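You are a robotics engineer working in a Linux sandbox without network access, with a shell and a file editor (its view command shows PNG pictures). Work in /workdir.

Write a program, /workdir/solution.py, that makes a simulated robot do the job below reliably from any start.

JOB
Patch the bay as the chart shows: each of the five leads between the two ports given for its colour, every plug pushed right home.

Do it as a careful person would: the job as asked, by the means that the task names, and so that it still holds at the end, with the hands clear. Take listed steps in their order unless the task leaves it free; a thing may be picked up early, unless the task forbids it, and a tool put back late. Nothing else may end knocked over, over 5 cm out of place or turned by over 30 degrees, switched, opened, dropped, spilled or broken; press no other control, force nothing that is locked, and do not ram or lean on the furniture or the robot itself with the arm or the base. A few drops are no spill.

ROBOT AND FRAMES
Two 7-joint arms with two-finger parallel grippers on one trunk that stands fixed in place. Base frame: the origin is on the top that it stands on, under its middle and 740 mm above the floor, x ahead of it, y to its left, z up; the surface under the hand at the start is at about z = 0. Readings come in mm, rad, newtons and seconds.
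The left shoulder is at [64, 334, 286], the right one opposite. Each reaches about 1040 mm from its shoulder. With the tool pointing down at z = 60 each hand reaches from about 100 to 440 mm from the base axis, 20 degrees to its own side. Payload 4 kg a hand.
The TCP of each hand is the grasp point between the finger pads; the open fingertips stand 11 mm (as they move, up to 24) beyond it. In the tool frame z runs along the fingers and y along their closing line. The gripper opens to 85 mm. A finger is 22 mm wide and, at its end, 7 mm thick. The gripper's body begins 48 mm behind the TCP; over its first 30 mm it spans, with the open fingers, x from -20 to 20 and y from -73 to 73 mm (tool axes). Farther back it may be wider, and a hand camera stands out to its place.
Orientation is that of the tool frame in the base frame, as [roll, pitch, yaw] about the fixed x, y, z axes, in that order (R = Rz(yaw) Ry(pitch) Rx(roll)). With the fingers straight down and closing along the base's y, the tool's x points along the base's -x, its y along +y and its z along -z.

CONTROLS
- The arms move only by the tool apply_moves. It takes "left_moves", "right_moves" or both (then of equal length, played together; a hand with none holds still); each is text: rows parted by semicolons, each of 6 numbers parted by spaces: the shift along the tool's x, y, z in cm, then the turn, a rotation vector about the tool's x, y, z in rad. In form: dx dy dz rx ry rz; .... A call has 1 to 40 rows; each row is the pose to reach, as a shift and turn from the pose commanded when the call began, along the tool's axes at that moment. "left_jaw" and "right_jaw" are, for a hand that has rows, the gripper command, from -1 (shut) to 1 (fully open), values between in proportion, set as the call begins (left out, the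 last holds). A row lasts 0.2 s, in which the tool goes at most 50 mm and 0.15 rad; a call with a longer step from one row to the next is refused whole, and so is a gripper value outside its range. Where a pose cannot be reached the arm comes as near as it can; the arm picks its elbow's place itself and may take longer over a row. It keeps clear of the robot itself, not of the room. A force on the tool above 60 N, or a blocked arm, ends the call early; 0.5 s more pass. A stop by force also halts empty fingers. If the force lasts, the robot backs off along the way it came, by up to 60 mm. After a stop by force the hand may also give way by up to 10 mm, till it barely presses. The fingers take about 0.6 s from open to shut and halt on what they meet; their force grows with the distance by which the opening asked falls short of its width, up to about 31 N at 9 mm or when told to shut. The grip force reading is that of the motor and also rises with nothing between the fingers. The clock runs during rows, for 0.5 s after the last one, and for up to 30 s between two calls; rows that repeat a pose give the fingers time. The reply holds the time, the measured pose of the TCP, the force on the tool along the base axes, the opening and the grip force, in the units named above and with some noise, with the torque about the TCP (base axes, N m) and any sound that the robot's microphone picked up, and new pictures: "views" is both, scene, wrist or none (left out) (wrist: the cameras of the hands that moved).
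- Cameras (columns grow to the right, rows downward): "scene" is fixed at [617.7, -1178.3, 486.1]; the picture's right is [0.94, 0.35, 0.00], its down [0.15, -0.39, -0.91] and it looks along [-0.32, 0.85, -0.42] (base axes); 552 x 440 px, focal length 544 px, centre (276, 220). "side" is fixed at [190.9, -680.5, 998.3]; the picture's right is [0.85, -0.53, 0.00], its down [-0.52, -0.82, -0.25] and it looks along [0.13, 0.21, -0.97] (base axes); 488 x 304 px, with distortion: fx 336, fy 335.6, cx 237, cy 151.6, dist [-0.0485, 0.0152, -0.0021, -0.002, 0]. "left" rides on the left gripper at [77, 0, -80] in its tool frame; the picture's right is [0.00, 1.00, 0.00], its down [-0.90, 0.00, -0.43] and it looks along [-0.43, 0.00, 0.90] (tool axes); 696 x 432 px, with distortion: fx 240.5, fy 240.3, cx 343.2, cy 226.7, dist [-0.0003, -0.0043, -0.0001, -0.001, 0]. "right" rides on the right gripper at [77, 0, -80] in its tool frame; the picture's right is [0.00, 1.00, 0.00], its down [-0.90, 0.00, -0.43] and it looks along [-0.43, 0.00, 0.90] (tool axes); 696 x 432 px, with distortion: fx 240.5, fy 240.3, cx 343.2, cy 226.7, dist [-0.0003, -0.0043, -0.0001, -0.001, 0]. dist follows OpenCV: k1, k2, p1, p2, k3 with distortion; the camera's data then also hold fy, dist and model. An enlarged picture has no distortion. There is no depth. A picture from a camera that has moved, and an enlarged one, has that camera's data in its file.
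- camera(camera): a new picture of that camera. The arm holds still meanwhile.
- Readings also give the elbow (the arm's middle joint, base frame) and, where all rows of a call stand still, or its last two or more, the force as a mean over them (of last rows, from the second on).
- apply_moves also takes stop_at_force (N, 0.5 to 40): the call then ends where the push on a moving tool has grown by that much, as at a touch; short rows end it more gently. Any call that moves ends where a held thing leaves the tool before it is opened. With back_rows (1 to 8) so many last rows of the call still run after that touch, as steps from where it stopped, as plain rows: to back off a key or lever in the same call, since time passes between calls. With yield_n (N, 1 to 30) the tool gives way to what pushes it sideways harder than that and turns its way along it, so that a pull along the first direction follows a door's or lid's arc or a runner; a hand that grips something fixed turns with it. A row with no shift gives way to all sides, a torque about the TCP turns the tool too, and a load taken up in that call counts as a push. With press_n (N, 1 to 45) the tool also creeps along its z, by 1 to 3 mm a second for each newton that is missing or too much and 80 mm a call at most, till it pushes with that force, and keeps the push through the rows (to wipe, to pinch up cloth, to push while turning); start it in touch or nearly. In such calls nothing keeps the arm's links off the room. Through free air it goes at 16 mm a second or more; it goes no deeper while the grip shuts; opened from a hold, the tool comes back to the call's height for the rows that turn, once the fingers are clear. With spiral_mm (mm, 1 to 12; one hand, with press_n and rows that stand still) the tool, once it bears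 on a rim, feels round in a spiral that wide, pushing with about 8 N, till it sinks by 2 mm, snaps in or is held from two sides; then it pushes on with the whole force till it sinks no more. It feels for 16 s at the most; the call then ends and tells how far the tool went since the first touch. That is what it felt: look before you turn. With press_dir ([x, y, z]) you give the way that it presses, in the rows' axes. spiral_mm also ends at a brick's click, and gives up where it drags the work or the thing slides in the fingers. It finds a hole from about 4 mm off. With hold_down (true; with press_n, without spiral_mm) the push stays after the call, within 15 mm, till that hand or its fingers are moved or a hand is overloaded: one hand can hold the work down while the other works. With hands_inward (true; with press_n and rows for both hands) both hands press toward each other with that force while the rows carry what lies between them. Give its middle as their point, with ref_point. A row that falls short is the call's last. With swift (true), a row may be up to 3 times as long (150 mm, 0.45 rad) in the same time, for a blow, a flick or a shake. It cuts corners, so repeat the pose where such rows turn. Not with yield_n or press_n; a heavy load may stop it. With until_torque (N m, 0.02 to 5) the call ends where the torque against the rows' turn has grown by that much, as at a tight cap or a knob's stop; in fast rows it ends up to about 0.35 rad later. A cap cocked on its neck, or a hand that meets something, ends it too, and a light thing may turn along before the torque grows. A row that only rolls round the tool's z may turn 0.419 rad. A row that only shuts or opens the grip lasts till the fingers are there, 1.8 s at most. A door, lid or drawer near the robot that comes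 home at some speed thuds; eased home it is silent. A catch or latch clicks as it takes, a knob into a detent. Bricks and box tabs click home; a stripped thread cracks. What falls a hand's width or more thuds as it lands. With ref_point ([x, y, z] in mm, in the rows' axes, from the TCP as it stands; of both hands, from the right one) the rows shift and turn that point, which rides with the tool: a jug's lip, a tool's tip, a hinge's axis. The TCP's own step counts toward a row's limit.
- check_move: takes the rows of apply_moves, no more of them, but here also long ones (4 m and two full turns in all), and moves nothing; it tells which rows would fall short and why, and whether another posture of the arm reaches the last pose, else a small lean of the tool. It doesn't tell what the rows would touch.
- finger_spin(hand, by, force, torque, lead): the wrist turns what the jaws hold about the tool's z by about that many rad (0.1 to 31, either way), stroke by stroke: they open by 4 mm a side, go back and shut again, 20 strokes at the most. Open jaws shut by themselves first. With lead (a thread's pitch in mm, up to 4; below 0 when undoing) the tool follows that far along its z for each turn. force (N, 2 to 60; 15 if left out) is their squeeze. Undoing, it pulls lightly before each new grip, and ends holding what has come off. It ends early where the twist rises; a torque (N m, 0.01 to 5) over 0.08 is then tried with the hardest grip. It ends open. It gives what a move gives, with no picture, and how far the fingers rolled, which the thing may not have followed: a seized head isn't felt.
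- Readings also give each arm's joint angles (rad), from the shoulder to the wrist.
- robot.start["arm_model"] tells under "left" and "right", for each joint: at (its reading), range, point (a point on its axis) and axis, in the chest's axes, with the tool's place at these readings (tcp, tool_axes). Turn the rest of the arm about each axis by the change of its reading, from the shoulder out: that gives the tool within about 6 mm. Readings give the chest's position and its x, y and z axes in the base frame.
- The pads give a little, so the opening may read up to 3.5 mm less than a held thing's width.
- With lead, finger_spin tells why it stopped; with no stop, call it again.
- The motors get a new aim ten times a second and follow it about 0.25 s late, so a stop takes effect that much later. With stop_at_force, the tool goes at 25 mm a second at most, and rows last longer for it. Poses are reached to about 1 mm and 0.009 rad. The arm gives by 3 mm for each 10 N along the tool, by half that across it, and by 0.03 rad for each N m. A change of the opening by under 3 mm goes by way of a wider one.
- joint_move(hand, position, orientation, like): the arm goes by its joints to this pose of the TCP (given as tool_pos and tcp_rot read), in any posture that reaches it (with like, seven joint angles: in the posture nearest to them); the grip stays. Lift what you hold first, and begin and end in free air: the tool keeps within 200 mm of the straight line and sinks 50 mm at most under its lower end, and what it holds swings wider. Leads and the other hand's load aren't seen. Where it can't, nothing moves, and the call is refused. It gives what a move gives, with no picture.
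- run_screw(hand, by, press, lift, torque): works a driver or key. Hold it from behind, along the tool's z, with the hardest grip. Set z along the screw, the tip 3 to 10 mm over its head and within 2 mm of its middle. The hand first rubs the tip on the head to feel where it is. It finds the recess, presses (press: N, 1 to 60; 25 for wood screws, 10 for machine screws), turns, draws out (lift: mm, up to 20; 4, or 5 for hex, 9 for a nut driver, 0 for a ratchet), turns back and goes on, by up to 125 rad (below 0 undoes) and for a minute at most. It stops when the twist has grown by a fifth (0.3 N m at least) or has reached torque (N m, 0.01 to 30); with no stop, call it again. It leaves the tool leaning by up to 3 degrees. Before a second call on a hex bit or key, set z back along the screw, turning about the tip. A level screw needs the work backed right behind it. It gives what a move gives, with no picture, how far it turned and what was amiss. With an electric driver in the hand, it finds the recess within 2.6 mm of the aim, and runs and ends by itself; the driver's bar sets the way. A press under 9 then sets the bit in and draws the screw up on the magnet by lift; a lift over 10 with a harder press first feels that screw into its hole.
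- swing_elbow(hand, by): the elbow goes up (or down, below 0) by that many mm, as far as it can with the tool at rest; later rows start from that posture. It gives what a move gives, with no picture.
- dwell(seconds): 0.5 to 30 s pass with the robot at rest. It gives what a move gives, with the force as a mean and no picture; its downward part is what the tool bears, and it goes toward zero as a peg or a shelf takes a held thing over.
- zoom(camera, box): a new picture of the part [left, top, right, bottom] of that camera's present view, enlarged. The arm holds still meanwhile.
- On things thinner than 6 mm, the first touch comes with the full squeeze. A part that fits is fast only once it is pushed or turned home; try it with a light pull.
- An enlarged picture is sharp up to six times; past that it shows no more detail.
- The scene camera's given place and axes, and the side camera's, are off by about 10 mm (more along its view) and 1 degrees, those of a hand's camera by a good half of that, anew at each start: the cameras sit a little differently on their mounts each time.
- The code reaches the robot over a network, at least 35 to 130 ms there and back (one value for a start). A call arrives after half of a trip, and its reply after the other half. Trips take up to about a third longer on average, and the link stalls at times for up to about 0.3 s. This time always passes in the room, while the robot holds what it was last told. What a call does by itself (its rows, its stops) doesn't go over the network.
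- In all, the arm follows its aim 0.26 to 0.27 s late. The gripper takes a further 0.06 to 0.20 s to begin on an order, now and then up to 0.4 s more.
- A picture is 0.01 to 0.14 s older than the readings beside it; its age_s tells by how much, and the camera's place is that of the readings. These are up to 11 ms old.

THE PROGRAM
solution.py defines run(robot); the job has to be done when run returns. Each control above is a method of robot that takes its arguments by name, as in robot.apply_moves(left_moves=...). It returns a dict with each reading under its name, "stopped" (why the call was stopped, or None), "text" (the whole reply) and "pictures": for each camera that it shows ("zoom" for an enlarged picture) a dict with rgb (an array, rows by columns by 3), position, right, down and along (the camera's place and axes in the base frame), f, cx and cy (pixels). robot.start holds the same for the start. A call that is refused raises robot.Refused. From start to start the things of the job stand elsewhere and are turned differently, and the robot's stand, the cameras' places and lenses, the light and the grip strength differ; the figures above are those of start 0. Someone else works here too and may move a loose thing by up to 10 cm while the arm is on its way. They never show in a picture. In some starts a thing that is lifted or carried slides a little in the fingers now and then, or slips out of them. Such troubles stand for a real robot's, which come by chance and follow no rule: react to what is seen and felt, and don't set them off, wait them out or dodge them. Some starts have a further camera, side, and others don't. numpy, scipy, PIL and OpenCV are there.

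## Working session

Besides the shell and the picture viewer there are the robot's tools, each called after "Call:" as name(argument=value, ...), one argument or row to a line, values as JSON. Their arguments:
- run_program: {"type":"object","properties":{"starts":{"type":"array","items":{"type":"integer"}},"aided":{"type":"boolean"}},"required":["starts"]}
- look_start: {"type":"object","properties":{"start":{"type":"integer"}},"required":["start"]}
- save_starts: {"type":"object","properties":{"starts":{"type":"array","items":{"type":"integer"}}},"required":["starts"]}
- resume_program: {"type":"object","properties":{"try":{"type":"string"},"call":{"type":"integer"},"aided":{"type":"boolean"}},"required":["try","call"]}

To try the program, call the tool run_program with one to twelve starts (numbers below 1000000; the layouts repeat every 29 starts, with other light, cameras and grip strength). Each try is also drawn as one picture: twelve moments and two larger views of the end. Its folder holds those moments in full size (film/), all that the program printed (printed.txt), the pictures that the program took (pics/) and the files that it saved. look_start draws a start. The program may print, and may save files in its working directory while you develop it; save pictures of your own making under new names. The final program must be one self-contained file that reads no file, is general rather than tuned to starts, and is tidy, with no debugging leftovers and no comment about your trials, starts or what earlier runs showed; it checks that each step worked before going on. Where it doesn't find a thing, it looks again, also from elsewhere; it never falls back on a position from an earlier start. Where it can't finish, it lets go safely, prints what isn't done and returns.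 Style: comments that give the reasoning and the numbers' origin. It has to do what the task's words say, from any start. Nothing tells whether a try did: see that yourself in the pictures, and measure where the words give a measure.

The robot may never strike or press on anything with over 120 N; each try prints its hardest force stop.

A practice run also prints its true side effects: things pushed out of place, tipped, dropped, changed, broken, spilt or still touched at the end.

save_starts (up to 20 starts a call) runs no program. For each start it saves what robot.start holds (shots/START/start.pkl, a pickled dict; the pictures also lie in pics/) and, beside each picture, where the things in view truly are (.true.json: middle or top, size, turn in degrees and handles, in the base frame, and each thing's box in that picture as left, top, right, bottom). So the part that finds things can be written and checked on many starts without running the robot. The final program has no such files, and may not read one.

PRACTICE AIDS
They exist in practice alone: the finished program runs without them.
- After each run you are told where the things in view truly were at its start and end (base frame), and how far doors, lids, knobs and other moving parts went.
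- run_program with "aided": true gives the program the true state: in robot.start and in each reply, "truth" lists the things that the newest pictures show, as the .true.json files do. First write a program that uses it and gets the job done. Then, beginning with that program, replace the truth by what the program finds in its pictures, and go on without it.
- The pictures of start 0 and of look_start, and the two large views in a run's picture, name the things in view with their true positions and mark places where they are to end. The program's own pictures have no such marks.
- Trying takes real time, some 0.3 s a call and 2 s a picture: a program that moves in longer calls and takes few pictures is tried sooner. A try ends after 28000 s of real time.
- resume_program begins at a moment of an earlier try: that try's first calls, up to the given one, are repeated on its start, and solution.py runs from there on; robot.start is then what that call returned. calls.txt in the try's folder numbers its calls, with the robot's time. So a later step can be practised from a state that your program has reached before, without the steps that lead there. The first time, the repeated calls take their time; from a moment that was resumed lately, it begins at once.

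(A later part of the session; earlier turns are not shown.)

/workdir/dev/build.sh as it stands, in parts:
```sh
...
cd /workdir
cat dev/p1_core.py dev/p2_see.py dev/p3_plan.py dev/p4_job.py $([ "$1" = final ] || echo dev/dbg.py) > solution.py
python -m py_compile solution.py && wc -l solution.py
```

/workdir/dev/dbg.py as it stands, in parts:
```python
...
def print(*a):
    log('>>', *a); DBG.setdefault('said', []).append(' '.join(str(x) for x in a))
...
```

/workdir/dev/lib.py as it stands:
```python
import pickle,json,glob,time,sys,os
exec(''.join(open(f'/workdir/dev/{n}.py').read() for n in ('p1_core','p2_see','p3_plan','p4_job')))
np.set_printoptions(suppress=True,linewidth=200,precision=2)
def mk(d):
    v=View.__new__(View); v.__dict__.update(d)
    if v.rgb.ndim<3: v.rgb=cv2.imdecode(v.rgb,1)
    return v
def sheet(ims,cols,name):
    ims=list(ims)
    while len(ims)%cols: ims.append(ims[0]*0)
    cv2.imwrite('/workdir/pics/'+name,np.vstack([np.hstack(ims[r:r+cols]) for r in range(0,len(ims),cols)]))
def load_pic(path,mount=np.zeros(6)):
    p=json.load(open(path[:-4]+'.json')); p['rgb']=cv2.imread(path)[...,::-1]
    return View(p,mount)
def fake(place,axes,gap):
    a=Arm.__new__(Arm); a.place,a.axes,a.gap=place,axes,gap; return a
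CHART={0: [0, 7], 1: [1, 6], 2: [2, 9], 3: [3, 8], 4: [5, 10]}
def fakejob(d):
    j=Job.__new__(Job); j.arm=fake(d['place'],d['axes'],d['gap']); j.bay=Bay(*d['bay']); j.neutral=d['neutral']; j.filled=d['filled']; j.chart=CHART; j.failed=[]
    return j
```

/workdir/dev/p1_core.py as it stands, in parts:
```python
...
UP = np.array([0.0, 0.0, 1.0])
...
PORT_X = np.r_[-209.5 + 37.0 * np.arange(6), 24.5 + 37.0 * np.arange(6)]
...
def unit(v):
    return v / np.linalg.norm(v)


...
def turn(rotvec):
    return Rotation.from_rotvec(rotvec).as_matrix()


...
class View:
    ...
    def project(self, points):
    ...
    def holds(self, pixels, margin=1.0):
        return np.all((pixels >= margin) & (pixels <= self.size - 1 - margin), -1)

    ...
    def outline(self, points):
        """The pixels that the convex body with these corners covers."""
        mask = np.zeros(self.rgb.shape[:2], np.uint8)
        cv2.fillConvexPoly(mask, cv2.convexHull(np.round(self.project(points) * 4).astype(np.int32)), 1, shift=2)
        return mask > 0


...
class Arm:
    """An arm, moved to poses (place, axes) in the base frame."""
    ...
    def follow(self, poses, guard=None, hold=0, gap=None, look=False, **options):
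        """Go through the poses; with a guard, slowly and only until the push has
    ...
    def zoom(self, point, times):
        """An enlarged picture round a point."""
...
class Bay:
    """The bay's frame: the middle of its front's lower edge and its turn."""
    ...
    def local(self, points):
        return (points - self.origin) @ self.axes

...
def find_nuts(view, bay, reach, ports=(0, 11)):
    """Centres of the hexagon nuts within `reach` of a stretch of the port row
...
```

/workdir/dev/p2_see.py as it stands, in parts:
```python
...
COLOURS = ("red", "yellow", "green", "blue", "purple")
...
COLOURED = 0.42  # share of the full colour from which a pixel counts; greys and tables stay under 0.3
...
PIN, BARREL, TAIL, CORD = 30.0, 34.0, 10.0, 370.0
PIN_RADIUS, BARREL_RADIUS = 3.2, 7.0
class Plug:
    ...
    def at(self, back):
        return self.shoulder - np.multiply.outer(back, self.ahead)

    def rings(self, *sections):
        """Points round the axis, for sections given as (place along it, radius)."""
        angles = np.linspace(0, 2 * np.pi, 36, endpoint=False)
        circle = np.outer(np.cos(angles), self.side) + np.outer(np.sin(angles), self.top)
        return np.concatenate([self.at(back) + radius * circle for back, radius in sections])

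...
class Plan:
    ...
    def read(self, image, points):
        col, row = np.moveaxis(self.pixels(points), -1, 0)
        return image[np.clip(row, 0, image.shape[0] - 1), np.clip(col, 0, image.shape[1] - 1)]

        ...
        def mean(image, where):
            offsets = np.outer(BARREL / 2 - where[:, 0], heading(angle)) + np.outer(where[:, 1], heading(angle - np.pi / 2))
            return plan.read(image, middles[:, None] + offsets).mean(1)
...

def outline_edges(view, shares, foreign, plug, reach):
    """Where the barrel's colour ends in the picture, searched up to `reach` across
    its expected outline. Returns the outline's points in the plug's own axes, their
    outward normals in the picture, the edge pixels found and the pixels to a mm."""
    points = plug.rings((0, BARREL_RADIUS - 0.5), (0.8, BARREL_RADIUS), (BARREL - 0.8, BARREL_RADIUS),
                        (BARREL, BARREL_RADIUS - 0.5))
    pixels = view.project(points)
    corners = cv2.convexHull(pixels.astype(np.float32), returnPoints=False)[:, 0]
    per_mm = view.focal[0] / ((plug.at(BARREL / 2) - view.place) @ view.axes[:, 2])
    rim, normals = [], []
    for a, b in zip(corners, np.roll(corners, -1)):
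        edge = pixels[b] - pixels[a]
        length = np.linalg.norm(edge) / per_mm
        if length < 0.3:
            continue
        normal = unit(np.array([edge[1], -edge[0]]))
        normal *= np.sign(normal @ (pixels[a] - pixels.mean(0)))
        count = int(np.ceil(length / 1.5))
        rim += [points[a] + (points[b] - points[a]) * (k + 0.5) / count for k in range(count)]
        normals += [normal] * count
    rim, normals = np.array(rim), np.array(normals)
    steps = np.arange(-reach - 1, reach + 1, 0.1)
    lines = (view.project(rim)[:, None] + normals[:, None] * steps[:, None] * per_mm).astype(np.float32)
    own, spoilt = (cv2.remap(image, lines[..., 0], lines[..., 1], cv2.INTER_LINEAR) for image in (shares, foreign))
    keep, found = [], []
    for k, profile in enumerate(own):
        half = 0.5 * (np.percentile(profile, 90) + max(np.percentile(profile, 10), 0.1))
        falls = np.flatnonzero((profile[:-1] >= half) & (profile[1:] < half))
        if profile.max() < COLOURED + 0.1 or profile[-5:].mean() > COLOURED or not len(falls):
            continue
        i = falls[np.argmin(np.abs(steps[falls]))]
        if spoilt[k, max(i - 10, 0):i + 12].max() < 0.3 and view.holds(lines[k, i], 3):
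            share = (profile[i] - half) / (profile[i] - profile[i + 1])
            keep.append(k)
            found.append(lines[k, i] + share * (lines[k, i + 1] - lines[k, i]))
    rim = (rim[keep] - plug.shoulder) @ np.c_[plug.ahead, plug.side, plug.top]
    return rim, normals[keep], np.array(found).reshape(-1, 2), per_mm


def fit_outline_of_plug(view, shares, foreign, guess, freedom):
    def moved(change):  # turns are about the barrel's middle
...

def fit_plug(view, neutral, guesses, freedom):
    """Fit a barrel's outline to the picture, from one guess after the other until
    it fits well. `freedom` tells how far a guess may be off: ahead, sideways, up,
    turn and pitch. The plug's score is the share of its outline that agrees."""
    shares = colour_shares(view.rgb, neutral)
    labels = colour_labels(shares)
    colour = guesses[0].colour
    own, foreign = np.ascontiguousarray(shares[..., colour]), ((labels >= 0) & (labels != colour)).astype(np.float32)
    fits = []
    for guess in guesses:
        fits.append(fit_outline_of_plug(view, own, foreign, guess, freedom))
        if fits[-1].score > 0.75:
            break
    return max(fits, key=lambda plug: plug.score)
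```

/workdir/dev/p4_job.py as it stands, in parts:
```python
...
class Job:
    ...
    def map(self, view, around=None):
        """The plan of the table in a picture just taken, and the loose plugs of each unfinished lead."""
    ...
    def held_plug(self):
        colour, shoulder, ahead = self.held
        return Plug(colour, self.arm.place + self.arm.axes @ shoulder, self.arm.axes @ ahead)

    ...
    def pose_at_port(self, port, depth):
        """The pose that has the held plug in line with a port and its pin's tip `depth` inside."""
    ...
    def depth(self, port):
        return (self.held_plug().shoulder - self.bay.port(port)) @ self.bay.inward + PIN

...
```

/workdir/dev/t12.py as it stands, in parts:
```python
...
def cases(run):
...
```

View /workdir/pics/a.png

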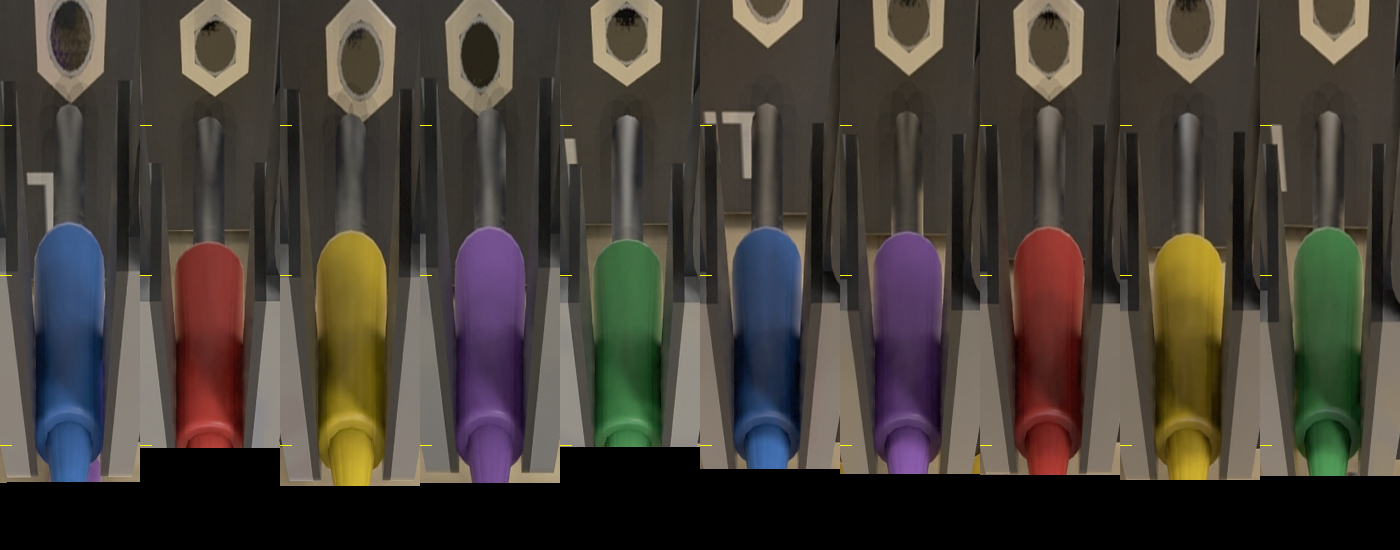

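```bash
cd /workdir; ls shots/0/ shots/0/pics; python - <<'E'
import json,glob
f=sorted(glob.glob('/workdir/shots/0/**/*right.true.json',recursive=True))[0]
d=json.load(open(f)); print(json.dumps(d)[:1500])
E
sed -n '1,60p' dev/exp2.py | cut -c1-160 | head -5; python - <<'E'
exec(open('/workdir/dev/lib.py').read())
for k in (3,4):
    d=pickle.load(open(glob.glob('/workdir/runs/007_start29/d%03d*'%k)[0],'rb'))
    print({k:(v.tolist() if hasattr(v,'tolist') else v) for k,v in d.items() if k not in('view',)})
E
```

```text
shots/0/:
pics
start.pkl

shots/0/pics:
000_left.json
000_left.png
000_left.true.json
000_right.json
000_right.png
000_right.true.json
000_scene.json
000_scene.png
000_scene.true.json
000_side.json
000_side.png
000_side.true.json
{"time_s": 0.0, "things": [{"name": "red patch lead", "centre": [213.0, -445.0, 3.0], "corners": [[149.0, -489.0, 2.0], [174.0, -512.0, 2.0], [293.0, -394.0, 7.0], [260.0, -363.0, 7.0]], "top_z": 7.0, "box": [352, -12, 439, 53]}, {"name": "red plug", "centre": [284.0, -337.0, 7.0], "size": [14.0, 14.0, 74.0], "yaw": -43.0, "tilt": 90, "foot_top_z": [0.0, 14.0], "box": [435, 16, 473, 68]}, {"name": "red plug", "centre": [317.0, -369.0, 7.0], "size": [14.0, 14.0, 74.0], "yaw": -43.0, "tilt": 90, "foot_top_z": [0.0, 14.0], "box": [406, 49, 444, 96]}, {"name": "yellow patch lead", "centre": [478.0, -671.0, 3.0], "corners": [[431.0, -732.0, 2.0], [461.0, -746.0, 2.0], [538.0, -597.0, 7.0], [496.0, -578.0, 7.0]], "top_z": 7.0, "box": [175, 159, 285, 224]}, {"name": "yellow plug", "centre": [511.0, -546.0, 7.0], "size": [14.0, 14.0, 74.0], "yaw": -25.0, "tilt": 90, "foot_top_z": [0.0, 14.0], "box": [284, 199, 326, 219]}, {"name": "yellow plug", "centre": [553.0, -566.0, 7.0], "size": [14.0, 14.0, 74.0], "yaw": -25.0, "tilt": 90, "foot_top_z":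 [0.0, 14.0], "box": [275, 222, 316, 240]}, {"name": "green patch lead", "centre": [248.0, -264.0, 3.0], "corners": [[204.0, -328.0, 2.0], [235.0, -340.0, 2.0], [304.0, -188.0, 7.0], [261.0, -171.0, 7.0]], "top_z": 7.0, "box": [456, -11, 592, 62]}, {"name": "green plug", "centre": [274.0, -138.0, 7.0], "size": [14.0, 14.0, 74.0], "yaw": -22.0, "tilt": 90, "foot_top_z": [0.0, 14.0], "box": [586, 19, 632, 51]}, {"name": "green plug", "centre": [31

import pickle
np.set_printoptions(suppress=True,linewidth=200,precision=2)
SH=np.array([64,-334,286.])
LOG=[]
{'guess': (3, array([ 435.44, -481.74,    7.56]), array([ 0.81,  0.59, -0.02]), np.float64(0.9466666666666667)), 'bay': [482.8276522738983, -395.9723467453962, -0.7670044592628484], 'neutral': [0.07719820737838745, -0.13710184395313263], 'filled': {}, 'place': [412.4, -498.0, 25.8], 'axes': [[-0.8061379886841293, -0.5879799640207741, 0.0664913912505649], [-0.5860312281958358, 0.8088753903366468, 0.047833068969257486], [-0.0819081362233746, -0.0004059776675519218, -0.9966398007317119]], 'gap': 13.9, 'mount': [-0.29318767757445274, -8.444753733509877, -1.1940827585389413, -0.0014859837087493133, -0.0033897797028077316, -0.0003143386520014068]}
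{'guess': (3, array([ 382.83, -356.87,   38.67]), array([0.69, 0.72, 0.  ]), 0.0), 'bay': [482.8276522738983, -395.9723467453962, -0.7670044592628484], 'neutral': [0.07719820737838745, -0.13710184395313263], 'filled': {}, 'place': [365.6, -375.3, 56.0], 'axes': [[-0.6925725393579537, -0.7204215788225342, 0.03655169618667939], [-0.7196834017208863, 0.6935271246517515, 0.032801351492399114], [-0.04898039418715919, -0.00358833375283411, -0.9987932943538164]], 'gap': 13.9, 'mount': [-0.29318767757445274, -8.444753733509877, -1.1940827585389413, -0.0014859837087493133, -0.0033897797028077316, -0.0003143386520014068]}
```

```bash
cd /workdir; cp dev/p2_see.py dev/old/p2_see_v1.py; cp dev/p4_job.py dev/old/p4_job_v1.py; python - <<'E'
s=open('dev/p2_see.py').read()
a=s.index('def outline_edges'); b=s.index('def fit_plug(')
new='''def outline_edges(view, shares, foreign, plug, reach):
    """Where the barrel ends in the picture, searched up to `reach` across its expected
    outline. Returns the outline's points in the plug's own axes, their outward normals
    in the picture, the edge pixels found and the pixels to a mm."""
    points = plug.rings((0, BARREL_RADIUS - 0.5), (0.8, BARREL_RADIUS), (BARREL - 0.8, BARREL_RADIUS),
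                        (BARREL, BARREL_RADIUS - 0.5))
    pixels = view.project(points)
    corners = cv2.convexHull(pixels.astype(np.float32), returnPoints=False)[:, 0]
    per_mm = view.focal[0] / ((plug.at(BARREL / 2) - view.place) @ view.axes[:, 2])
    rim, normals = [], []
    for a, b in zip(corners, np.roll(corners, -1)):
        edge = pixels[b] - pixels[a]
        length = np.linalg.norm(edge) / per_mm
        if length < 0.3:
            continue
        normal = unit(np.array([edge[1], -edge[0]]))
        normal *= np.sign(normal @ (pixels[a] - pixels.mean(0)))
        count = int(np.ceil(length / 1.5))
        rim += [points[a] + (points[b] - points[a]) * (k + 0.5) / count for k in range(count)]
        normals += [normal] * count
    rim, normals = np.array(rim), np.array(normals)
    steps = np.arange(-reach - 1.5, reach + 1.5, 0.1)
    lines = (view.project(rim)[:, None] + normals[:, None] * steps[:, None] * per_mm).astype(np.float32)
    own, spoilt, rgb = (cv2.remap(image, lines[..., 0], lines[..., 1], cv2.INTER_LINEAR)
                        for image in (shares, foreign, view.rgb.astype(np.float32)))

    def fall(profile, value, near):
        """Where a profile falls through the value, nearest to an index."""
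        falls = np.flatnonzero((profile[:-1] >= value) & (profile[1:] < value))
        if not len(falls):
            return np.nan
        i = falls[np.argmin(np.abs(falls - near))]
        return i + (profile[i] - value) / (profile[i] - profile[i + 1])

    keep, found = [], []
    for k, profile in enumerate(own):
        end = fall(profile, 0.5 * (np.percentile(profile, 90) + max(np.percentile(profile, 10), 0.1)), len(steps) / 2)
        if profile.max() < COLOURED + 0.1 or profile[-5:].mean() > COLOURED or not 10 <= end < len(steps) - 11:
            continue
        # The colour's end leans towards the darker side; halfway from the inner to the outer pixel value does not.
        inner, outer = rgb[k, int(end) - W], rgb[k, int(end) + W]
        end = fall((rgb[k] - (inner + outer) / 2) @ (inner - outer), 0, end) if LIN else end
        edge = lines[k, 0] + end * (lines[k, 1] - lines[k, 0])
        if view.holds(edge, 3) and spoilt[k, max(int(end) - 10, 0):int(end) + 12].max() < 0.3:
            keep.append(k)
            found.append(edge)
    rim = (rim[keep] - plug.shoulder) @ np.c_[plug.ahead, plug.side, plug.top]
    return rim, normals[keep], np.array(found).reshape(-1, 2), per_mm


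LIN, W = True, 10
def fit_outline_of_plug(view, shares, foreign, guess, freedom):
    def moved(change):  # turns are about the barrel's middle
        ahead = turn(guess.top * change[3] + guess.side * change[4]) @ guess.ahead
        middle = guess.at(BARREL / 2) + np.c_[guess.ahead, guess.side, guess.top] @ change[:3]
        return Plug(guess.colour, middle + ahead * BARREL / 2, ahead)

    def misses(trial):
        plug = moved(trial)
        points = plug.shoulder + rim @ np.array([plug.ahead, plug.side, plug.top])
        off = np.sum((found - view.project(points)) * normals, 1) / per_mm
        off -= (normals @ across) ** 2 * np.interp(-rim[:, 0], (0, BARREL), trial[5:])
        return np.r_[off / np.sqrt(1 + np.abs(off) / (0.15 * reach)), trial / np.r_[freedom, 0.5, 0.5] * 0.5]

    across = unit(view.project(guess.at(BARREL / 2) + guess.side) - view.project(guess.at(BARREL / 2)))
    # The last two numbers: how much too wide the barrel looks at either end, as its flanks lie in shade.
    change = np.zeros(7)
    for reach in (3.5, 2.0, 1.2):
        rim, normals, found, per_mm = outline_edges(view, shares, foreign, moved(change), reach)
        if len(rim) < 15:
            return Plug(guess.colour, guess.shoulder, guess.ahead)
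        change = least_squares(misses, change, x_scale=[1, 1, 1, 0.03, 0.03, 1, 1]).x
    plug = moved(change)
    agree = np.abs(misses(change)[:len(rim)]) < 0.3
    # A whole outline has about 75 points. Only those round the barrel's ends fix it lengthwise.
    at_ends = np.sum(agree & (np.abs(rim[:, 0] + BARREL / 2) > BARREL / 2 - 1))
    plug.score = agree.sum() / 75 * min(0.5 + at_ends / 16, 1)
    return plug


'''
open('dev/p2_see.py','w').write(s[:a]+new+s[b:])
E
cat > dev/t15.py <<'E'
__name__='x'; exec(open('/workdir/dev/t12.py').read())
C=[c for run in sys.argv[1:] for c in cases(run)]
for LIN,W,fr in ((False,10,(5,.7,2.5,.02,.1)),(True,10,(5,.7,2.5,.02,.1)),(True,7,(5,.7,2.5,.02,.1)),(True,10,(2,.5,2,.02,.05)),(True,10,(2,.5,1,.02,.02))):
  out={True:[],False:[]}
  for f,first,d,t in C:
    v=mk(d['view']); p=fit_plug(v,d['neutral'],[t],fr)
    out[first].append([*((p.at(-30)-t.at(-30))@np.c_[t.ahead,t.side,t.top]),100*(p.ahead@t.top),p.score])
  print(LIN,W,fr)
  for k in out:
    a=np.array(out[k]); print('  ','grip' if k else 'port',len(a),'med',np.median(a,0),'mad',1.48*np.median(abs(a-np.median(a,0)),0),'max',abs(a).max(0))
E
python dev/t15.py runs/007_start29 runs/007_start43
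```

```text
False 10 (5, 0.7, 2.5, 0.02, 0.1)
   grip 29 med [ 0.23 -0.11  1.2   3.5   0.83] mad [1.06 0.31 0.71 1.59 0.06] max [ 3.69  0.64  6.33 12.34  0.92]
   port 53 med [ 1.06 -0.17  0.98  3.1   0.81] mad [0.96 0.35 0.92 1.47 0.04] max [3.42 0.74 4.89 9.97 0.88]
True 10 (5, 0.7, 2.5, 0.02, 0.1)
   grip 29 med [-0.04 -0.07  1.42  3.38  0.77] mad [1.05 0.3  0.79 1.43 0.08] max [3.14 0.87 4.43 9.81 0.91]
   port 53 med [ 0.31 -0.22  1.69  3.11  0.81] mad [0.7  0.21 0.82 1.86 0.06] max [2.03 0.87 4.06 9.93 0.88]
True 7 (5, 0.7, 2.5, 0.02, 0.1)
   grip 29 med [ 0.08 -0.08  1.55  3.63  0.8 ] mad [0.99 0.36 0.73 1.64 0.08] max [ 3.1   0.85  6.29 11.43  0.91]
   port 53 med [ 0.51 -0.29  1.81  3.64  0.8 ] mad [0.69 0.33 0.78 1.77 0.06] max [2.76 0.78 4.02 9.59 0.88]
True 10 (2, 0.5, 2, 0.02, 0.05)
   grip 29 med [-0.1  -0.05  1.15  2.02  0.75] mad [0.65 0.24 0.48 1.   0.06] max [2.57 0.84 2.98 6.53 0.91]
   port 53 med [ 0.06 -0.21  1.53  2.29  0.81] mad [0.48 0.22 0.85 1.39 0.06] max [1.67 0.92 3.49 7.91 0.88]
True 10 (2, 0.5, 1, 0.02, 0.02)
   grip 29 med [-0.18 -0.1   0.59  0.76  0.73] mad [0.84 0.35 0.29 0.36 0.08] max [2.5  0.79 1.22 1.66 0.88]
   port 53 med [ 0.16 -0.27  1.    1.11  0.8 ] mad [0.7  0.24 0.5  0.55 0.06] max [1.99 0.98 2.12 2.15 0.88]
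```

```bash
cd /workdir; cat > dev/t15.py <<'E'
__name__='x'; exec(open('/workdir/dev/t12.py').read())
C=[c for run in sys.argv[1:] for c in cases(run)]
LIN,W,fr=True,10,(3,.7,2.5,.02,.1)
for f,first,d,t in C:
    v=mk(d['view']); p=fit_plug(v,d['neutral'],[t],fr); q=fit_plug(v,d['neutral'],[t],(1,.4,.3,.01,.005))
    A=np.c_[t.ahead,t.side,t.top]
    print(f[9:21],COLOURS[t.colour][:3],'G' if first else '  ','tilt %.2f'%(d['axes'][:,2]@t.ahead),((p.at(-30)-t.at(-30))@A).round(1),'%.0f %.2f'%(100*(p.ahead@t.top),p.score),'|',((q.at(-30)-t.at(-30))@A).round(1),'%.2f'%q.score)
E
python dev/t15.py runs/007_start29 runs/007_start43
```

```text
start29/d003 blu G tilt 0.08 [-0.3 -0.1  1.4] 3 0.81 | [ 0.  -0.3  0.1] 0.81
start29/d004 blu    tilt 0.08 [ 0.2 -0.2  2.2] 4 0.69 | [ 0.8 -0.1  0.2] 0.67
start29/d005 blu    tilt 0.08 [ 0.1 -0.1  3. ] 5 0.69 | [ 0.9 -0.1  0.2] 0.67
start29/d008 blu G tilt 0.08 [ 0.6 -0.6  1.4] 3 0.83 | [ 0.7 -0.5  0.2] 0.77
start29/d009 blu    tilt 0.08 [0.6 0.2 1.7] 3 0.80 | [0.6 0.2 0.2] 0.77
start29/d010 blu    tilt 0.08 [ 0.6 -0.3  3.1] 6 0.81 | [ 0.6 -0.2  0.2] 0.67
start29/d013 red G tilt -0.10 [-0.7 -0.5  1.6] 3 0.91 | [-0.2 -0.4  0.1] 0.88
start29/d014 red    tilt -0.10 [ 0.3 -0.  -0.2] -0 0.79 | [ 0.1 -0.1 -0. ] 0.77
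start29/d017 red G tilt 0.20 [-0.4  0.   0.9] 3 0.71 | [-0.7  0.1 -0. ] 0.65
start29/d018 red    tilt 0.20 [-0.4 -0.2  2. ] 4 0.79 | [-0.  -0.3  0.2] 0.79
start29/d019 red    tilt 0.20 [-0.8 -0.1  2.5] 4 0.77 | [-0.2 -0.4  0.2] 0.77
start29/d022 yel G tilt 0.08 [-0.8  0.3  1.3] 4 0.84 | [-1.   0.1 -0. ] 0.79
start29/d023 yel    tilt 0.08 [-0.6  0.   1.3] 3 0.84 | [-0.4  0.1  0.1] 0.81
start29/d024 yel    tilt 0.08 [-0.7 -0.1  2.4] 5 0.85 | [-0.3 -0.1  0.1] 0.79
start29/d027 yel G tilt 0.08 [-0.6 -0.6  0.6] 2 0.80 | [-0.6 -0.6  0. ] 0.79
start29/d028 yel    tilt 0.08 [0.1 0.  0.9] 2 0.83 | [ 0.2 -0.   0.1] 0.83
start29/d029 yel    tilt 0.08 [-0.1  0.2  1.8] 4 0.85 | [0.1 0.2 0.1] 0.81
start29/d032 pur G tilt 0.08 [-0.4 -0.2  0.9] 1 0.77 | [-0.  -0.1  0.1] 0.77
start29/d033 pur    tilt 0.08 [-0.3 -0.2  1.4] 2 0.84 | [ 0.3 -0.2  0.2] 0.84
start29/d038 pur G tilt 0.08 [ 1.1  0.  -4.2] -10 0.67 | [ 0.5  0.2 -0. ] 0.64
start29/d039 pur    tilt 0.08 [ 1.3 -0.4 -3.9] -11 0.79 | [ 1.  -0.2  0.1] 0.64
start29/d042 gre G tilt -0.00 [-0.1 -0.2  3.8] 7 0.67 | [ 1.1 -0.2  0.2] 0.56
start29/d045 gre G tilt -0.01 [-1.1  0.3  3.7] 8 0.68 | [-0.2  0.2  0.1] 0.63
start29/d050 gre G tilt -0.10 [-0.4 -0.7  2.2] 6 0.79 | [-0.1 -0.5  0. ] 0.75
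start29/d051 gre    tilt -0.10 [ 0.4 -0.5 -0.2] -0 0.75 | [ 0.3 -0.4  0. ] 0.73
start29/d052 gre    tilt -0.10 [ 0.6 -0.1 -0.4] -1 0.73 | [ 0.4 -0.   0. ] 0.75
start29/d055 gre G tilt 0.08 [1.4 0.4 1.1] 2 0.76 | [1.2 0.3 0.2] 0.71
start29/d056 gre    tilt 0.08 [ 1.2 -0.2  1.3] 1 0.77 | [ 1.7 -0.2  0.3] 0.76
start43/d003 blu G tilt 0.09 [ 0.7 -0.1  2.4] 5 0.77 | [ 0.7 -0.1  0.2] 0.73
start43/d004 blu    tilt 0.09 [ 0.6 -0.4  1.8] 3 0.83 | [ 0.8 -0.5  0.2] 0.83
start43/d005 blu    tilt 0.09 [ 0.4 -0.2  2.6] 5 0.87 | [ 0.7 -0.3  0.2] 0.84
start43/d006 blu    tilt 0.09 [ 0.7 -0.   3.8] 6 0.85 | [ 1.1 -0.1  0.3] 0.67
start43/d009 pur G tilt 0.07 [ 0.2 -0.4  1.5] 4 0.71 | [ 0.1 -0.4  0.1] 0.71
start43/d010 pur    tilt 0.07 [ 0.2 -0.2  1.3] 3 0.88 | [ 0.3 -0.3  0.1] 0.83
start43/d013 pur G tilt 0.07 [ 0.2 -0.1  1.7] 4 0.67 | [ 0.1 -0.   0.1] 0.67
start43/d014 pur    tilt 0.07 [ 0.2 -0.5  1.5] 3 0.85 | [ 0.2 -0.4  0.2] 0.83
start43/d015 pur    tilt 0.07 [ 0.1 -0.3  1.6] 3 0.85 | [ 0.3 -0.3  0.2] 0.83
start43/d016 pur    tilt 0.07 [-0.1 -0.4  1.8] 3 0.88 | [ 0.2 -0.3  0.2] 0.84
start43/d025 red G tilt 0.08 [0.6 0.  1.5] 3 0.84 | [ 0.8 -0.1  0.2] 0.81
start43/d026 red    tilt 0.08 [ 0.6 -0.2  1.7] 3 0.87 | [ 0.9 -0.2  0.2] 0.84
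start43/d029 red G tilt 0.07 [-0.  -0.1  0.5] 1 0.79 | [-0.  -0.1  0. ] 0.73
start43/d030 red    tilt 0.07 [-0.1 -0.6  1.3] 2 0.84 | [ 0.1 -0.5  0.1] 0.81
start43/d031 red    tilt 0.07 [ 0.2 -0.4  1.3] 3 0.87 | [ 0.3 -0.5  0.1] 0.84
start43/d032 red    tilt 0.07 [-0.2 -0.2  2.2] 5 0.85 | [ 0.2 -0.3  0.2] 0.83
start43/d035 red G tilt 0.08 [1.  0.6 1.4] 4 0.77 | [0.8 0.4 0.1] 0.68
start43/d036 red    tilt 0.08 [ 0.9 -0.1  1.2] 2 0.80 | [1.2 0.1 0.2] 0.81
start43/d037 red    tilt 0.08 [ 1.  -0.3  2.5] 3 0.81 | [ 1.6 -0.1  0.3] 0.79
start43/d038 red    tilt 0.08 [ 0.6 -0.1  2.5] 4 0.81 | [ 1.1 -0.   0.3] 0.81
start43/d043 red G tilt 0.20 [-0.4  0.1  0.9] 3 0.65 | [-0.5  0.2 -0. ] 0.61
start43/d044 red    tilt 0.20 [-1.5 -0.9  1.5] 1 0.81 | [-0.2 -0.9  0.2] 0.77
start43/d045 red    tilt 0.20 [-1.4 -0.5  1.9] 3 0.80 | [-0.5 -0.7  0.2] 0.79
start43/d046 red    tilt 0.20 [-1.3 -0.5  2.1] 3 0.81 | [-0.3 -0.7  0.2] 0.77
start43/d049 blu G tilt 0.08 [ 0.5 -0.3  0.9] 4 0.83 | [-0.  -0.2  0.1] 0.77
start43/d050 blu    tilt 0.08 [ 0.2 -0.6  0.9] 1 0.87 | [ 0.4 -0.5  0.1] 0.81
start43/d051 blu    tilt 0.08 [ 0.4 -0.8  1.2] 2 0.83 | [ 0.5 -0.8  0.2] 0.83
start43/d052 blu    tilt 0.08 [ 0.3 -0.3  1.4] 3 0.87 | [ 0.4 -0.3  0.2] 0.83
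start43/d057 yel G tilt 0.08 [ 0.1 -0.5  2.4] 5 0.83 | [ 0.3 -0.5  0.2] 0.80
start43/d058 yel    tilt 0.08 [-0.2 -0.3  1.7] 4 0.85 | [-0.2 -0.3  0.1] 0.79
start43/d059 yel    tilt 0.08 [ 0.2 -0.4  2.8] 6 0.81 | [ 0.6 -0.3  0.2] 0.80
start43/d060 yel    tilt 0.08 [ 0.1 -0.4  2.4] 5 0.77 | [ 0.3 -0.3  0.2] 0.75
start43/d063 yel G tilt 0.08 [-2.7 -0.8  2.5] 5 0.85 | [-1.8 -0.8 -0.1] 0.76
start43/d064 yel    tilt 0.08 [-1.8 -0.1  1.8] 4 0.75 | [-1.2 -0.1 -0.1] 0.69
start43/d067 gre G tilt 0.08 [0.3 0.2 2.4] 4 0.65 | [ 1.2 -0.1  0.2] 0.67
start43/d068 gre    tilt 0.08 [ 0.6 -0.6  1. ] 1 0.65 | [ 0.8 -0.5  0.1] 0.68
start43/d069 gre    tilt 0.08 [ 0.3 -0.2  3.4] 6 0.75 | [ 1.3 -0.2  0.2] 0.69
start43/d070 gre    tilt 0.08 [ 0.9 -0.4  3.7] 6 0.79 | [ 1.8 -0.5  0.3] 0.65
start43/d080 gre G tilt -0.10 [ 0.8  0.3 -3.4] -8 0.71 | [ 0.6 -0.2  0. ] 0.60
start43/d081 gre    tilt -0.10 [ 0.8 -0.2 -1.4] -2 0.72 | [ 0.4 -0.3  0. ] 0.73
start43/d084 gre G tilt 0.08 [0.4 0.1 3.2] 7 0.71 | [ 0.9 -0.2  0.2] 0.68
start43/d085 gre    tilt 0.08 [0.8 0.  3.2] 4 0.72 | [ 1.7 -0.2  0.3] 0.59
start43/d086 gre    tilt 0.08 [ 0.9 -0.2  3.4] 5 0.76 | [ 1.9 -0.3  0.3] 0.59
start43/d087 gre    tilt 0.08 [ 1.3 -0.2  3.4] 5 0.68 | [ 1.9 -0.4  0.3] 0.56
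start43/d090 gre G tilt 0.08 [ 2.4 -0.4 -3. ] -7 0.64 | [ 1.5 -0.5  0.1] 0.59
start43/d091 gre    tilt 0.08 [ 1.5 -0.3  0.4] -2 0.65 | [ 2.  -0.4  0.3] 0.68
start43/d100 red G tilt 0.08 [-0.1  0.3  1.3] 3 0.79 | [-0.2  0.3  0.1] 0.73
start43/d101 red    tilt 0.08 [-0.  -0.4  1.7] 3 0.85 | [ 0.1 -0.4  0.2] 0.80
start43/d102 red    tilt 0.08 [-0.2 -0.6  1.7] 4 0.84 | [-0.1 -0.5  0.1] 0.83
start43/d105 blu G tilt -0.01 [-0.3  0.1  1.8] 3 0.79 | [ 0.1 -0.3  0.1] 0.77
start43/d106 blu    tilt -0.01 [ 0.8 -0.1  0.2] 1 0.84 | [ 0.7 -0.   0.1] 0.83
start43/d107 blu    tilt -0.01 [ 0.5 -0.1  1.4] 3 0.83 | [ 0.8 -0.2  0.1] 0.81
start43/d110 blu G tilt -0.10 [-1.2 -0.   1.2] 2 0.75 | [-0.8 -0.4 -0. ] 0.75
start43/d111 blu    tilt -0.10 [ 0.8  0.1 -1.3] -2 0.81 | [ 0.3 -0.2  0. ] 0.84
```

```bash
cd /workdir; python - <<'E'
__name__='x'; exec(open('/workdir/dev/t12.py').read())
for f,first,d,t in cases('runs/007_start29'):
    print(f, (d['axes'].T@(t.shoulder-d['place'])).tolist(), (d['axes'].T@t.ahead).tolist()); break
E
cat > dev/exp3.py <<'E'

def run(robot):
    job=Job(robot); arm=job.arm
    job.bay=bay=Bay(482.8276522738983, -395.9723467453962, -0.7670044592628484)
    arm.mount=np.array([-0.29318767757445274, -8.444753733509877, -1.1940827585389413, -0.0014859837087493133, -0.0033897797028077316, -0.0003143386520014068])
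    job.neutral=np.array([0.07719820737838745, -0.13710184395313263],np.float32)
    job.held=HELD
    np.set_printoptions(suppress=True,precision=1)
    last={}
    old=Arm.take
    def take(self,r):
        old(self,r); last['r']=r
    Arm.take=take
    def st(tag):
        r=last['r']; h=re.search(r'heard:.*',r['text'])
        print(tag,'%.1fs'%r['clock'],'tip',bay.local(job.held_plug().at(-30))-[PORT_X[3],0,40],'F',arm.force@bay.axes,(arm.stopped or '')[-230:],h.group(0) if h else '')
    def look():
        v=arm.zoom(job.held_plug().at(-5),3.5); t=job.held_plug()
        p=fit_plug(v,job.neutral,[t],(3,.7,2.5,.02,.1)); n=find_nuts(v,bay,9,(3,))
        print('   look',((p.at(-30)-t.at(-30))@np.c_[t.ahead,t.side,t.top]),'%.0f'%(100*p.ahead@t.top),n-[PORT_X[3],40,0])
    for dx,dz,press,sp in ((0,0,12,4),(0,-2.5,12,4),(1,3,14,5),(0,0,14,None)):
        arm.follow([job.pose_at_port(3,-11)],guard=8,hold=1); look()
        p,a=job.pose_at_port(3,-2)
        arm.follow([(p+bay.along*dx+UP*dz,a)],guard=8,hold=1); st('aim %s %s'%(dx,dz))
        o=dict(spiral_mm=sp) if sp else {}
        arm.follow([(arm.place,arm.axes)],hold=2,press_n=press,press_dir=list(map(float,arm.axes.T@bay.inward)),**o); st(' press')
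        if dx==0 and dz==0: print(last['r']['text'][:400])
        arm.follow([(arm.place-bay.inward*(job.depth(3)+8),arm.axes)],guard=25); st(' out')
        if job.depth(3)>0: arm.follow([(arm.place-bay.inward*(job.depth(3)+8),arm.axes)],guard=25); st(' out')
    arm.follow([job.pose_at_port(3,-11)],guard=8,hold=1); look()
E
```

```text
runs/007_start29/d003_held.pkl [-26.5639260378317, 9.549748658249785e-15, 21.046661391761305] [-0.996639883418486, 3.336498433479716e-05, 0.0819081294278212]
```

```bash
cd /workdir; sed -i 's/job.held=HELD/job.held=(3,np.array([-26.56,0,21.05]),np.array([-0.99664,0,0.0819]))/' dev/exp3.py; cat dev/p1_core.py dev/p2_see.py dev/p3_plan.py dev/p4_job.py dev/exp3.py > solution.py; python -m py_compile solution.py
```

```text
(no output)
```

Call:
resume_program(
  try="007_start29",
  call=21,
)

```text
start 29: the program crashed; ended at 59 s after 1 calls; force stops 0; side effects: patch blue a is still touched; picture: runs/008_start29/film.png
truly, at the start (base frame, mm): red patch lead middle [213.0, -445.0, 3.0]; red plug middle [284.0, -337.0, 7.0], turned -43.0 degrees; red plug middle [317.0, -369.0, 7.0], turned -43.0 degrees; yellow patch lead middle [478.0, -671.0, 3.0]; yellow plug middle [511.0, -546.0, 7.0], turned -25.0 degrees; yellow plug middle [553.0, -566.0, 7.0], turned -25.0 degrees; green patch lead middle [248.0, -264.0, 3.0]; green plug middle [274.0, -138.0, 7.0], turned -22.0 degrees; green plug middle [317.0, -156.0, 7.0], turned -22.0 degrees; blue patch lead middle [340.0, -579.0, 3.0]; blue plug middle [430.0, -486.0, 7.0], turned -54.0 degrees; blue plug middle [457.0, -523.0, 7.0], turned -54.0 degrees; purple patch lead middle [293.0, -474.0, 3.0]; purple plug middle [371.0, -371.0,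 7.0], turned -48.0 degrees; purple plug middle [402.0, -405.0, 7.0], turned -48.0 degrees; patch chart middle [600.0, -155.0, 166.0], turned -39.0 degrees
truly, at the end (base frame, mm): red patch lead middle [213.0, -445.0, 3.0]; red plug middle [284.0, -337.0, 7.0], turned -43.0 degrees; red plug middle [317.0, -369.0, 7.0], turned -43.0 degrees; yellow patch lead middle [478.0, -671.0, 3.0]; yellow plug middle [511.0, -546.0, 7.0], turned -25.0 degrees; yellow plug middle [553.0, -566.0, 7.0], turned -25.0 degrees; green patch lead middle [248.0, -264.0, 3.0]; green plug middle [274.0, -138.0, 7.0], turned -22.0 degrees; green plug middle [317.0, -156.0, 7.0], turned -22.0 degrees; blue patch lead middle [314.0, -492.0, 14.0]; blue plug middle [380.0, -363.0, 42.0], turned -44.0 degrees; blue plug middle [462.0, -523.0, 7.0], turned -88.0 degrees; purple patch lead middle [293.0, -474.0, 3.0]; purple plug middle [371.0, -371.0, 7.0], turned -48.0 degrees; purple plug middle [402.0, -405.0, 7.0], turned -48.0 degrees; patch bay middle [521.0, -356.0, 44.0], turned -44.0 degrees
Traceback (most recent call last):
  File "solution.py", line 1325, in run
    arm.follow([job.pose_at_port(3,-11)],guard=8,hold=1); look()
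                                                          ~~~~^^
  File "solution.py", line 1321, in look
    v=arm.zoom(job.held_plug().at(-5),3.5); t=job.held_plug()
  File "solution.py", line 239, in zoom
    view.remount(self.mount)
    ^^^^^^^^^^^^
AttributeError: 'NoneType' object has no attribute 'remount'
```

```bash
cd /workdir; python - <<'E'
s=open('dev/exp3.py').read()
s=s.replace("    for dx,dz,press","    arm.follow([job.pose_at_port(3,-11)],guard=8,look=True); arm.first=(arm.view,arm.place,arm.axes)\n    for dx,dz,press")
s=s.replace("""        v=arm.zoom(job.held_plug().at(-5),3.5); t=job.held_plug()
""","""        v=arm.zoom(job.held_plug().at(-5),3.5); t=job.held_plug()
        tr=robot.camera(camera='right').get('truth',[]); tr=tr['things'] if isinstance(tr,dict) else tr
        for k in tr:
            if k['name']=='blue plug' and k['centre'][2]>20: print('   truth-model',(np.array(k['centre'])-t.at(7))@bay.axes,k['tilt'],k['foot_top_z'],'model z %.1f pitch %.3f'%(t.at(7)[2],t.ahead[2]))
""")
open('dev/exp3.py','w').write(s)
E
cat dev/p1_core.py dev/p2_see.py dev/p3_plan.py dev/p4_job.py dev/exp3.py > solution.py; python -m py_compile solution.py
```

```text
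(no output)
```

Call:
resume_program(
  try="007_start29",
  call=21,
  aided=true,
)

```text
start 29: the program ran to its end; ended at 104 s after 28 calls; force stops 0; side effects: patch blue a is still touched; picture: runs/009_start29/film.png
truly, at the start (base frame, mm): red patch lead middle [213.0, -445.0, 3.0]; red plug middle [284.0, -337.0, 7.0], turned -43.0 degrees; red plug middle [317.0, -369.0, 7.0], turned -43.0 degrees; yellow patch lead middle [478.0, -671.0, 3.0]; yellow plug middle [511.0, -546.0, 7.0], turned -25.0 degrees; yellow plug middle [553.0, -566.0, 7.0], turned -25.0 degrees; green patch lead middle [248.0, -264.0, 3.0]; green plug middle [274.0, -138.0, 7.0], turned -22.0 degrees; green plug middle [317.0, -156.0, 7.0], turned -22.0 degrees; blue patch lead middle [340.0, -579.0, 3.0]; blue plug middle [430.0, -486.0, 7.0], turned -54.0 degrees; blue plug middle [457.0, -523.0, 7.0], turned -54.0 degrees; purple patch lead middle [293.0, -474.0, 3.0]; purple plug middle [371.0, -371.0, 7.0], turned -48.0 degrees; purple plug middle [402.0, -405.0, 7.0], turned -48.0 degrees; patch chart middle [600.0, -155.0, 166.0], turned -39.0 degrees
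truly, at the end (base frame, mm): red patch lead middle [213.0, -445.0, 3.0]; red plug middle [284.0, -337.0, 7.0], turned -43.0 degrees; red plug middle [317.0, -369.0, 7.0], turned -43.0 degrees; yellow patch lead middle [478.0, -671.0, 3.0]; yellow plug middle [511.0, -546.0, 7.0], turned -25.0 degrees; yellow plug middle [553.0, -566.0, 7.0], turned -25.0 degrees; green patch lead middle [248.0, -264.0, 3.0]; green plug middle [274.0, -138.0, 7.0], turned -22.0 degrees; green plug middle [317.0, -156.0, 7.0], turned -22.0 degrees; blue patch lead middle [313.0, -489.0, 13.0]; blue plug middle [378.0, -363.0, 41.0], turned -44.0 degrees; blue plug middle [462.0, -523.0, 7.0], turned -97.0 degrees; purple patch lead middle [293.0, -474.0, 3.0]; purple plug middle [371.0, -371.0, 7.0], turned -48.0 degrees; purple plug middle [402.0, -405.0, 7.0], turned -48.0 degrees; patch bay middle [521.0, -356.0, 44.0], turned -44.0 degrees
   truth-model [-0.5 -0.6  0.9] 90 [33.0, 47.0] model z 39.1 pitch -0.003
   look [ 0.3 -0.1  1.5] 2 [[ 0.1 -0.1  0.9]]
aim 0 0 60.9s tip [-0.1 -2.4  1. ] F [-0.7  0.3 -0.8]  
 press 71.8s tip [ 0.1 27.7 -2.1] F [-0.7 -1.  -1.1] stopped in row 3 (right hand): it sank and bears again, or is held from two sides; the commanded pose is now the measured one 
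clock: 71.8
left_tool_pos: [380.4, 167.2, 425.9]
left_tcp_rot: [-3.121, -0.001, 3.112]
left_wrist_force: [-1.2, -0.3, 1.2]
left_mean force: [-1.13, -0.81, 0.35]
left_wrist_torque: [0.1, -0.05, 0.07]
left_finger_gap: 85.0
left_grip_force: 0.0
left_joint angles: [0.424, 0.106, -0.03, 1.365, -0.016, 1.663, 2.716]
left_elbow: [103.4, 318.7, 702.8]
right_tool_pos: [390.7, -348.4, 59.1]
right_tcp_rot: [
 out 73.8s tip [ 0.3 -8.8 -3.9] F [ 0.4 -0.4  0. ]  
   truth-model [ 0.  -0.   0.8] 91 [32.0, 48.0] model z 39.2 pitch -0.002
   look [0.  0.2 2.9] 5 [[ 0.1 -0.1  0.9]]
aim 0 -2.5 76.1s tip [-0.1 -1.8 -1.3] F [0.2 1.  0.1]  
 press 82.7s tip [ 0.2 30.4 -2.2] F [ 0.7 -1.7 -0.6] stopped in row 3 (right hand): it sank and bears again, or is held from two sides; the commanded pose is now the measured one heard: snap
 out 84.8s tip [-2.1 -9.3 -4.3] F [ 0.3 -1.1  0.1]  heard: pop
   truth-model [ 0.  -1.1  1. ] 91 [33.0, 49.0] model z 40.0 pitch -0.002
   look [ 0.3 -0.1  2.6] 4 [[-0.1 -0.   0.8]]
aim 1 3 87.1s tip [ 1.2 -2.7  3.8] F [ 0.8 -1.2 -0.2]  
 press 95.8s tip [ 0.2 30.6 -2.8] F [-1.  -2.   0.4] stopped in row 3 (right hand): it sank and bears again, or is held from two sides; the commanded pose is now the measured one heard: snap
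 out 97.9s tip [-1.1 -8.  -1.2] F [ 0.2  0.2 -0.3]  heard: pop
   truth-model [ 0.4 -0.9  0.7] 92 [32.0, 49.0] model z 39.3 pitch 0.005
   look [0.1 0.1 3.1] 5 [[0.  0.2 0.8]]
aim 0 0 100.3s tip [ 1.5 -2.2 -0. ] F [0.3 0.7 0.1]  
 press 101.5s tip [ 0.2 10.5 -2.3] F [-1.1 -0.6 -4.3]  
clock: 101.5
left_tool_pos: [380.4, 167.2, 425.9]
left_tcp_rot: [-3.121, -0.001, 3.112]
left_wrist_force: [-1.9, -0.6, 0.0]
left_mean force: [-0.88, -0.9, 0.35]
left_wrist_torque: [0.07, -0.05, 0.05]
left_finger_gap: 85.0
left_grip_force: 0.0
left_joint angles: [0.424, 0.106, -0.031, 1.365, -0.016, 1.663, 2.716]
left_elbow: [103.4, 318.7, 702.8]
right_tool_pos: [379.1, -362.0, 57.0]
right_tcp_rot:
 out 102.8s tip [ 1.5 -6.7 -0. ] F [ 0.1  0.1 -0.1]  
   truth-model [-0.1 -0.9  1.1] 91 [33.0, 49.0] model z 39.9 pitch -0.002
   look [0.1 0.  2.8] 5 [[-0.   0.   0.8]]
```

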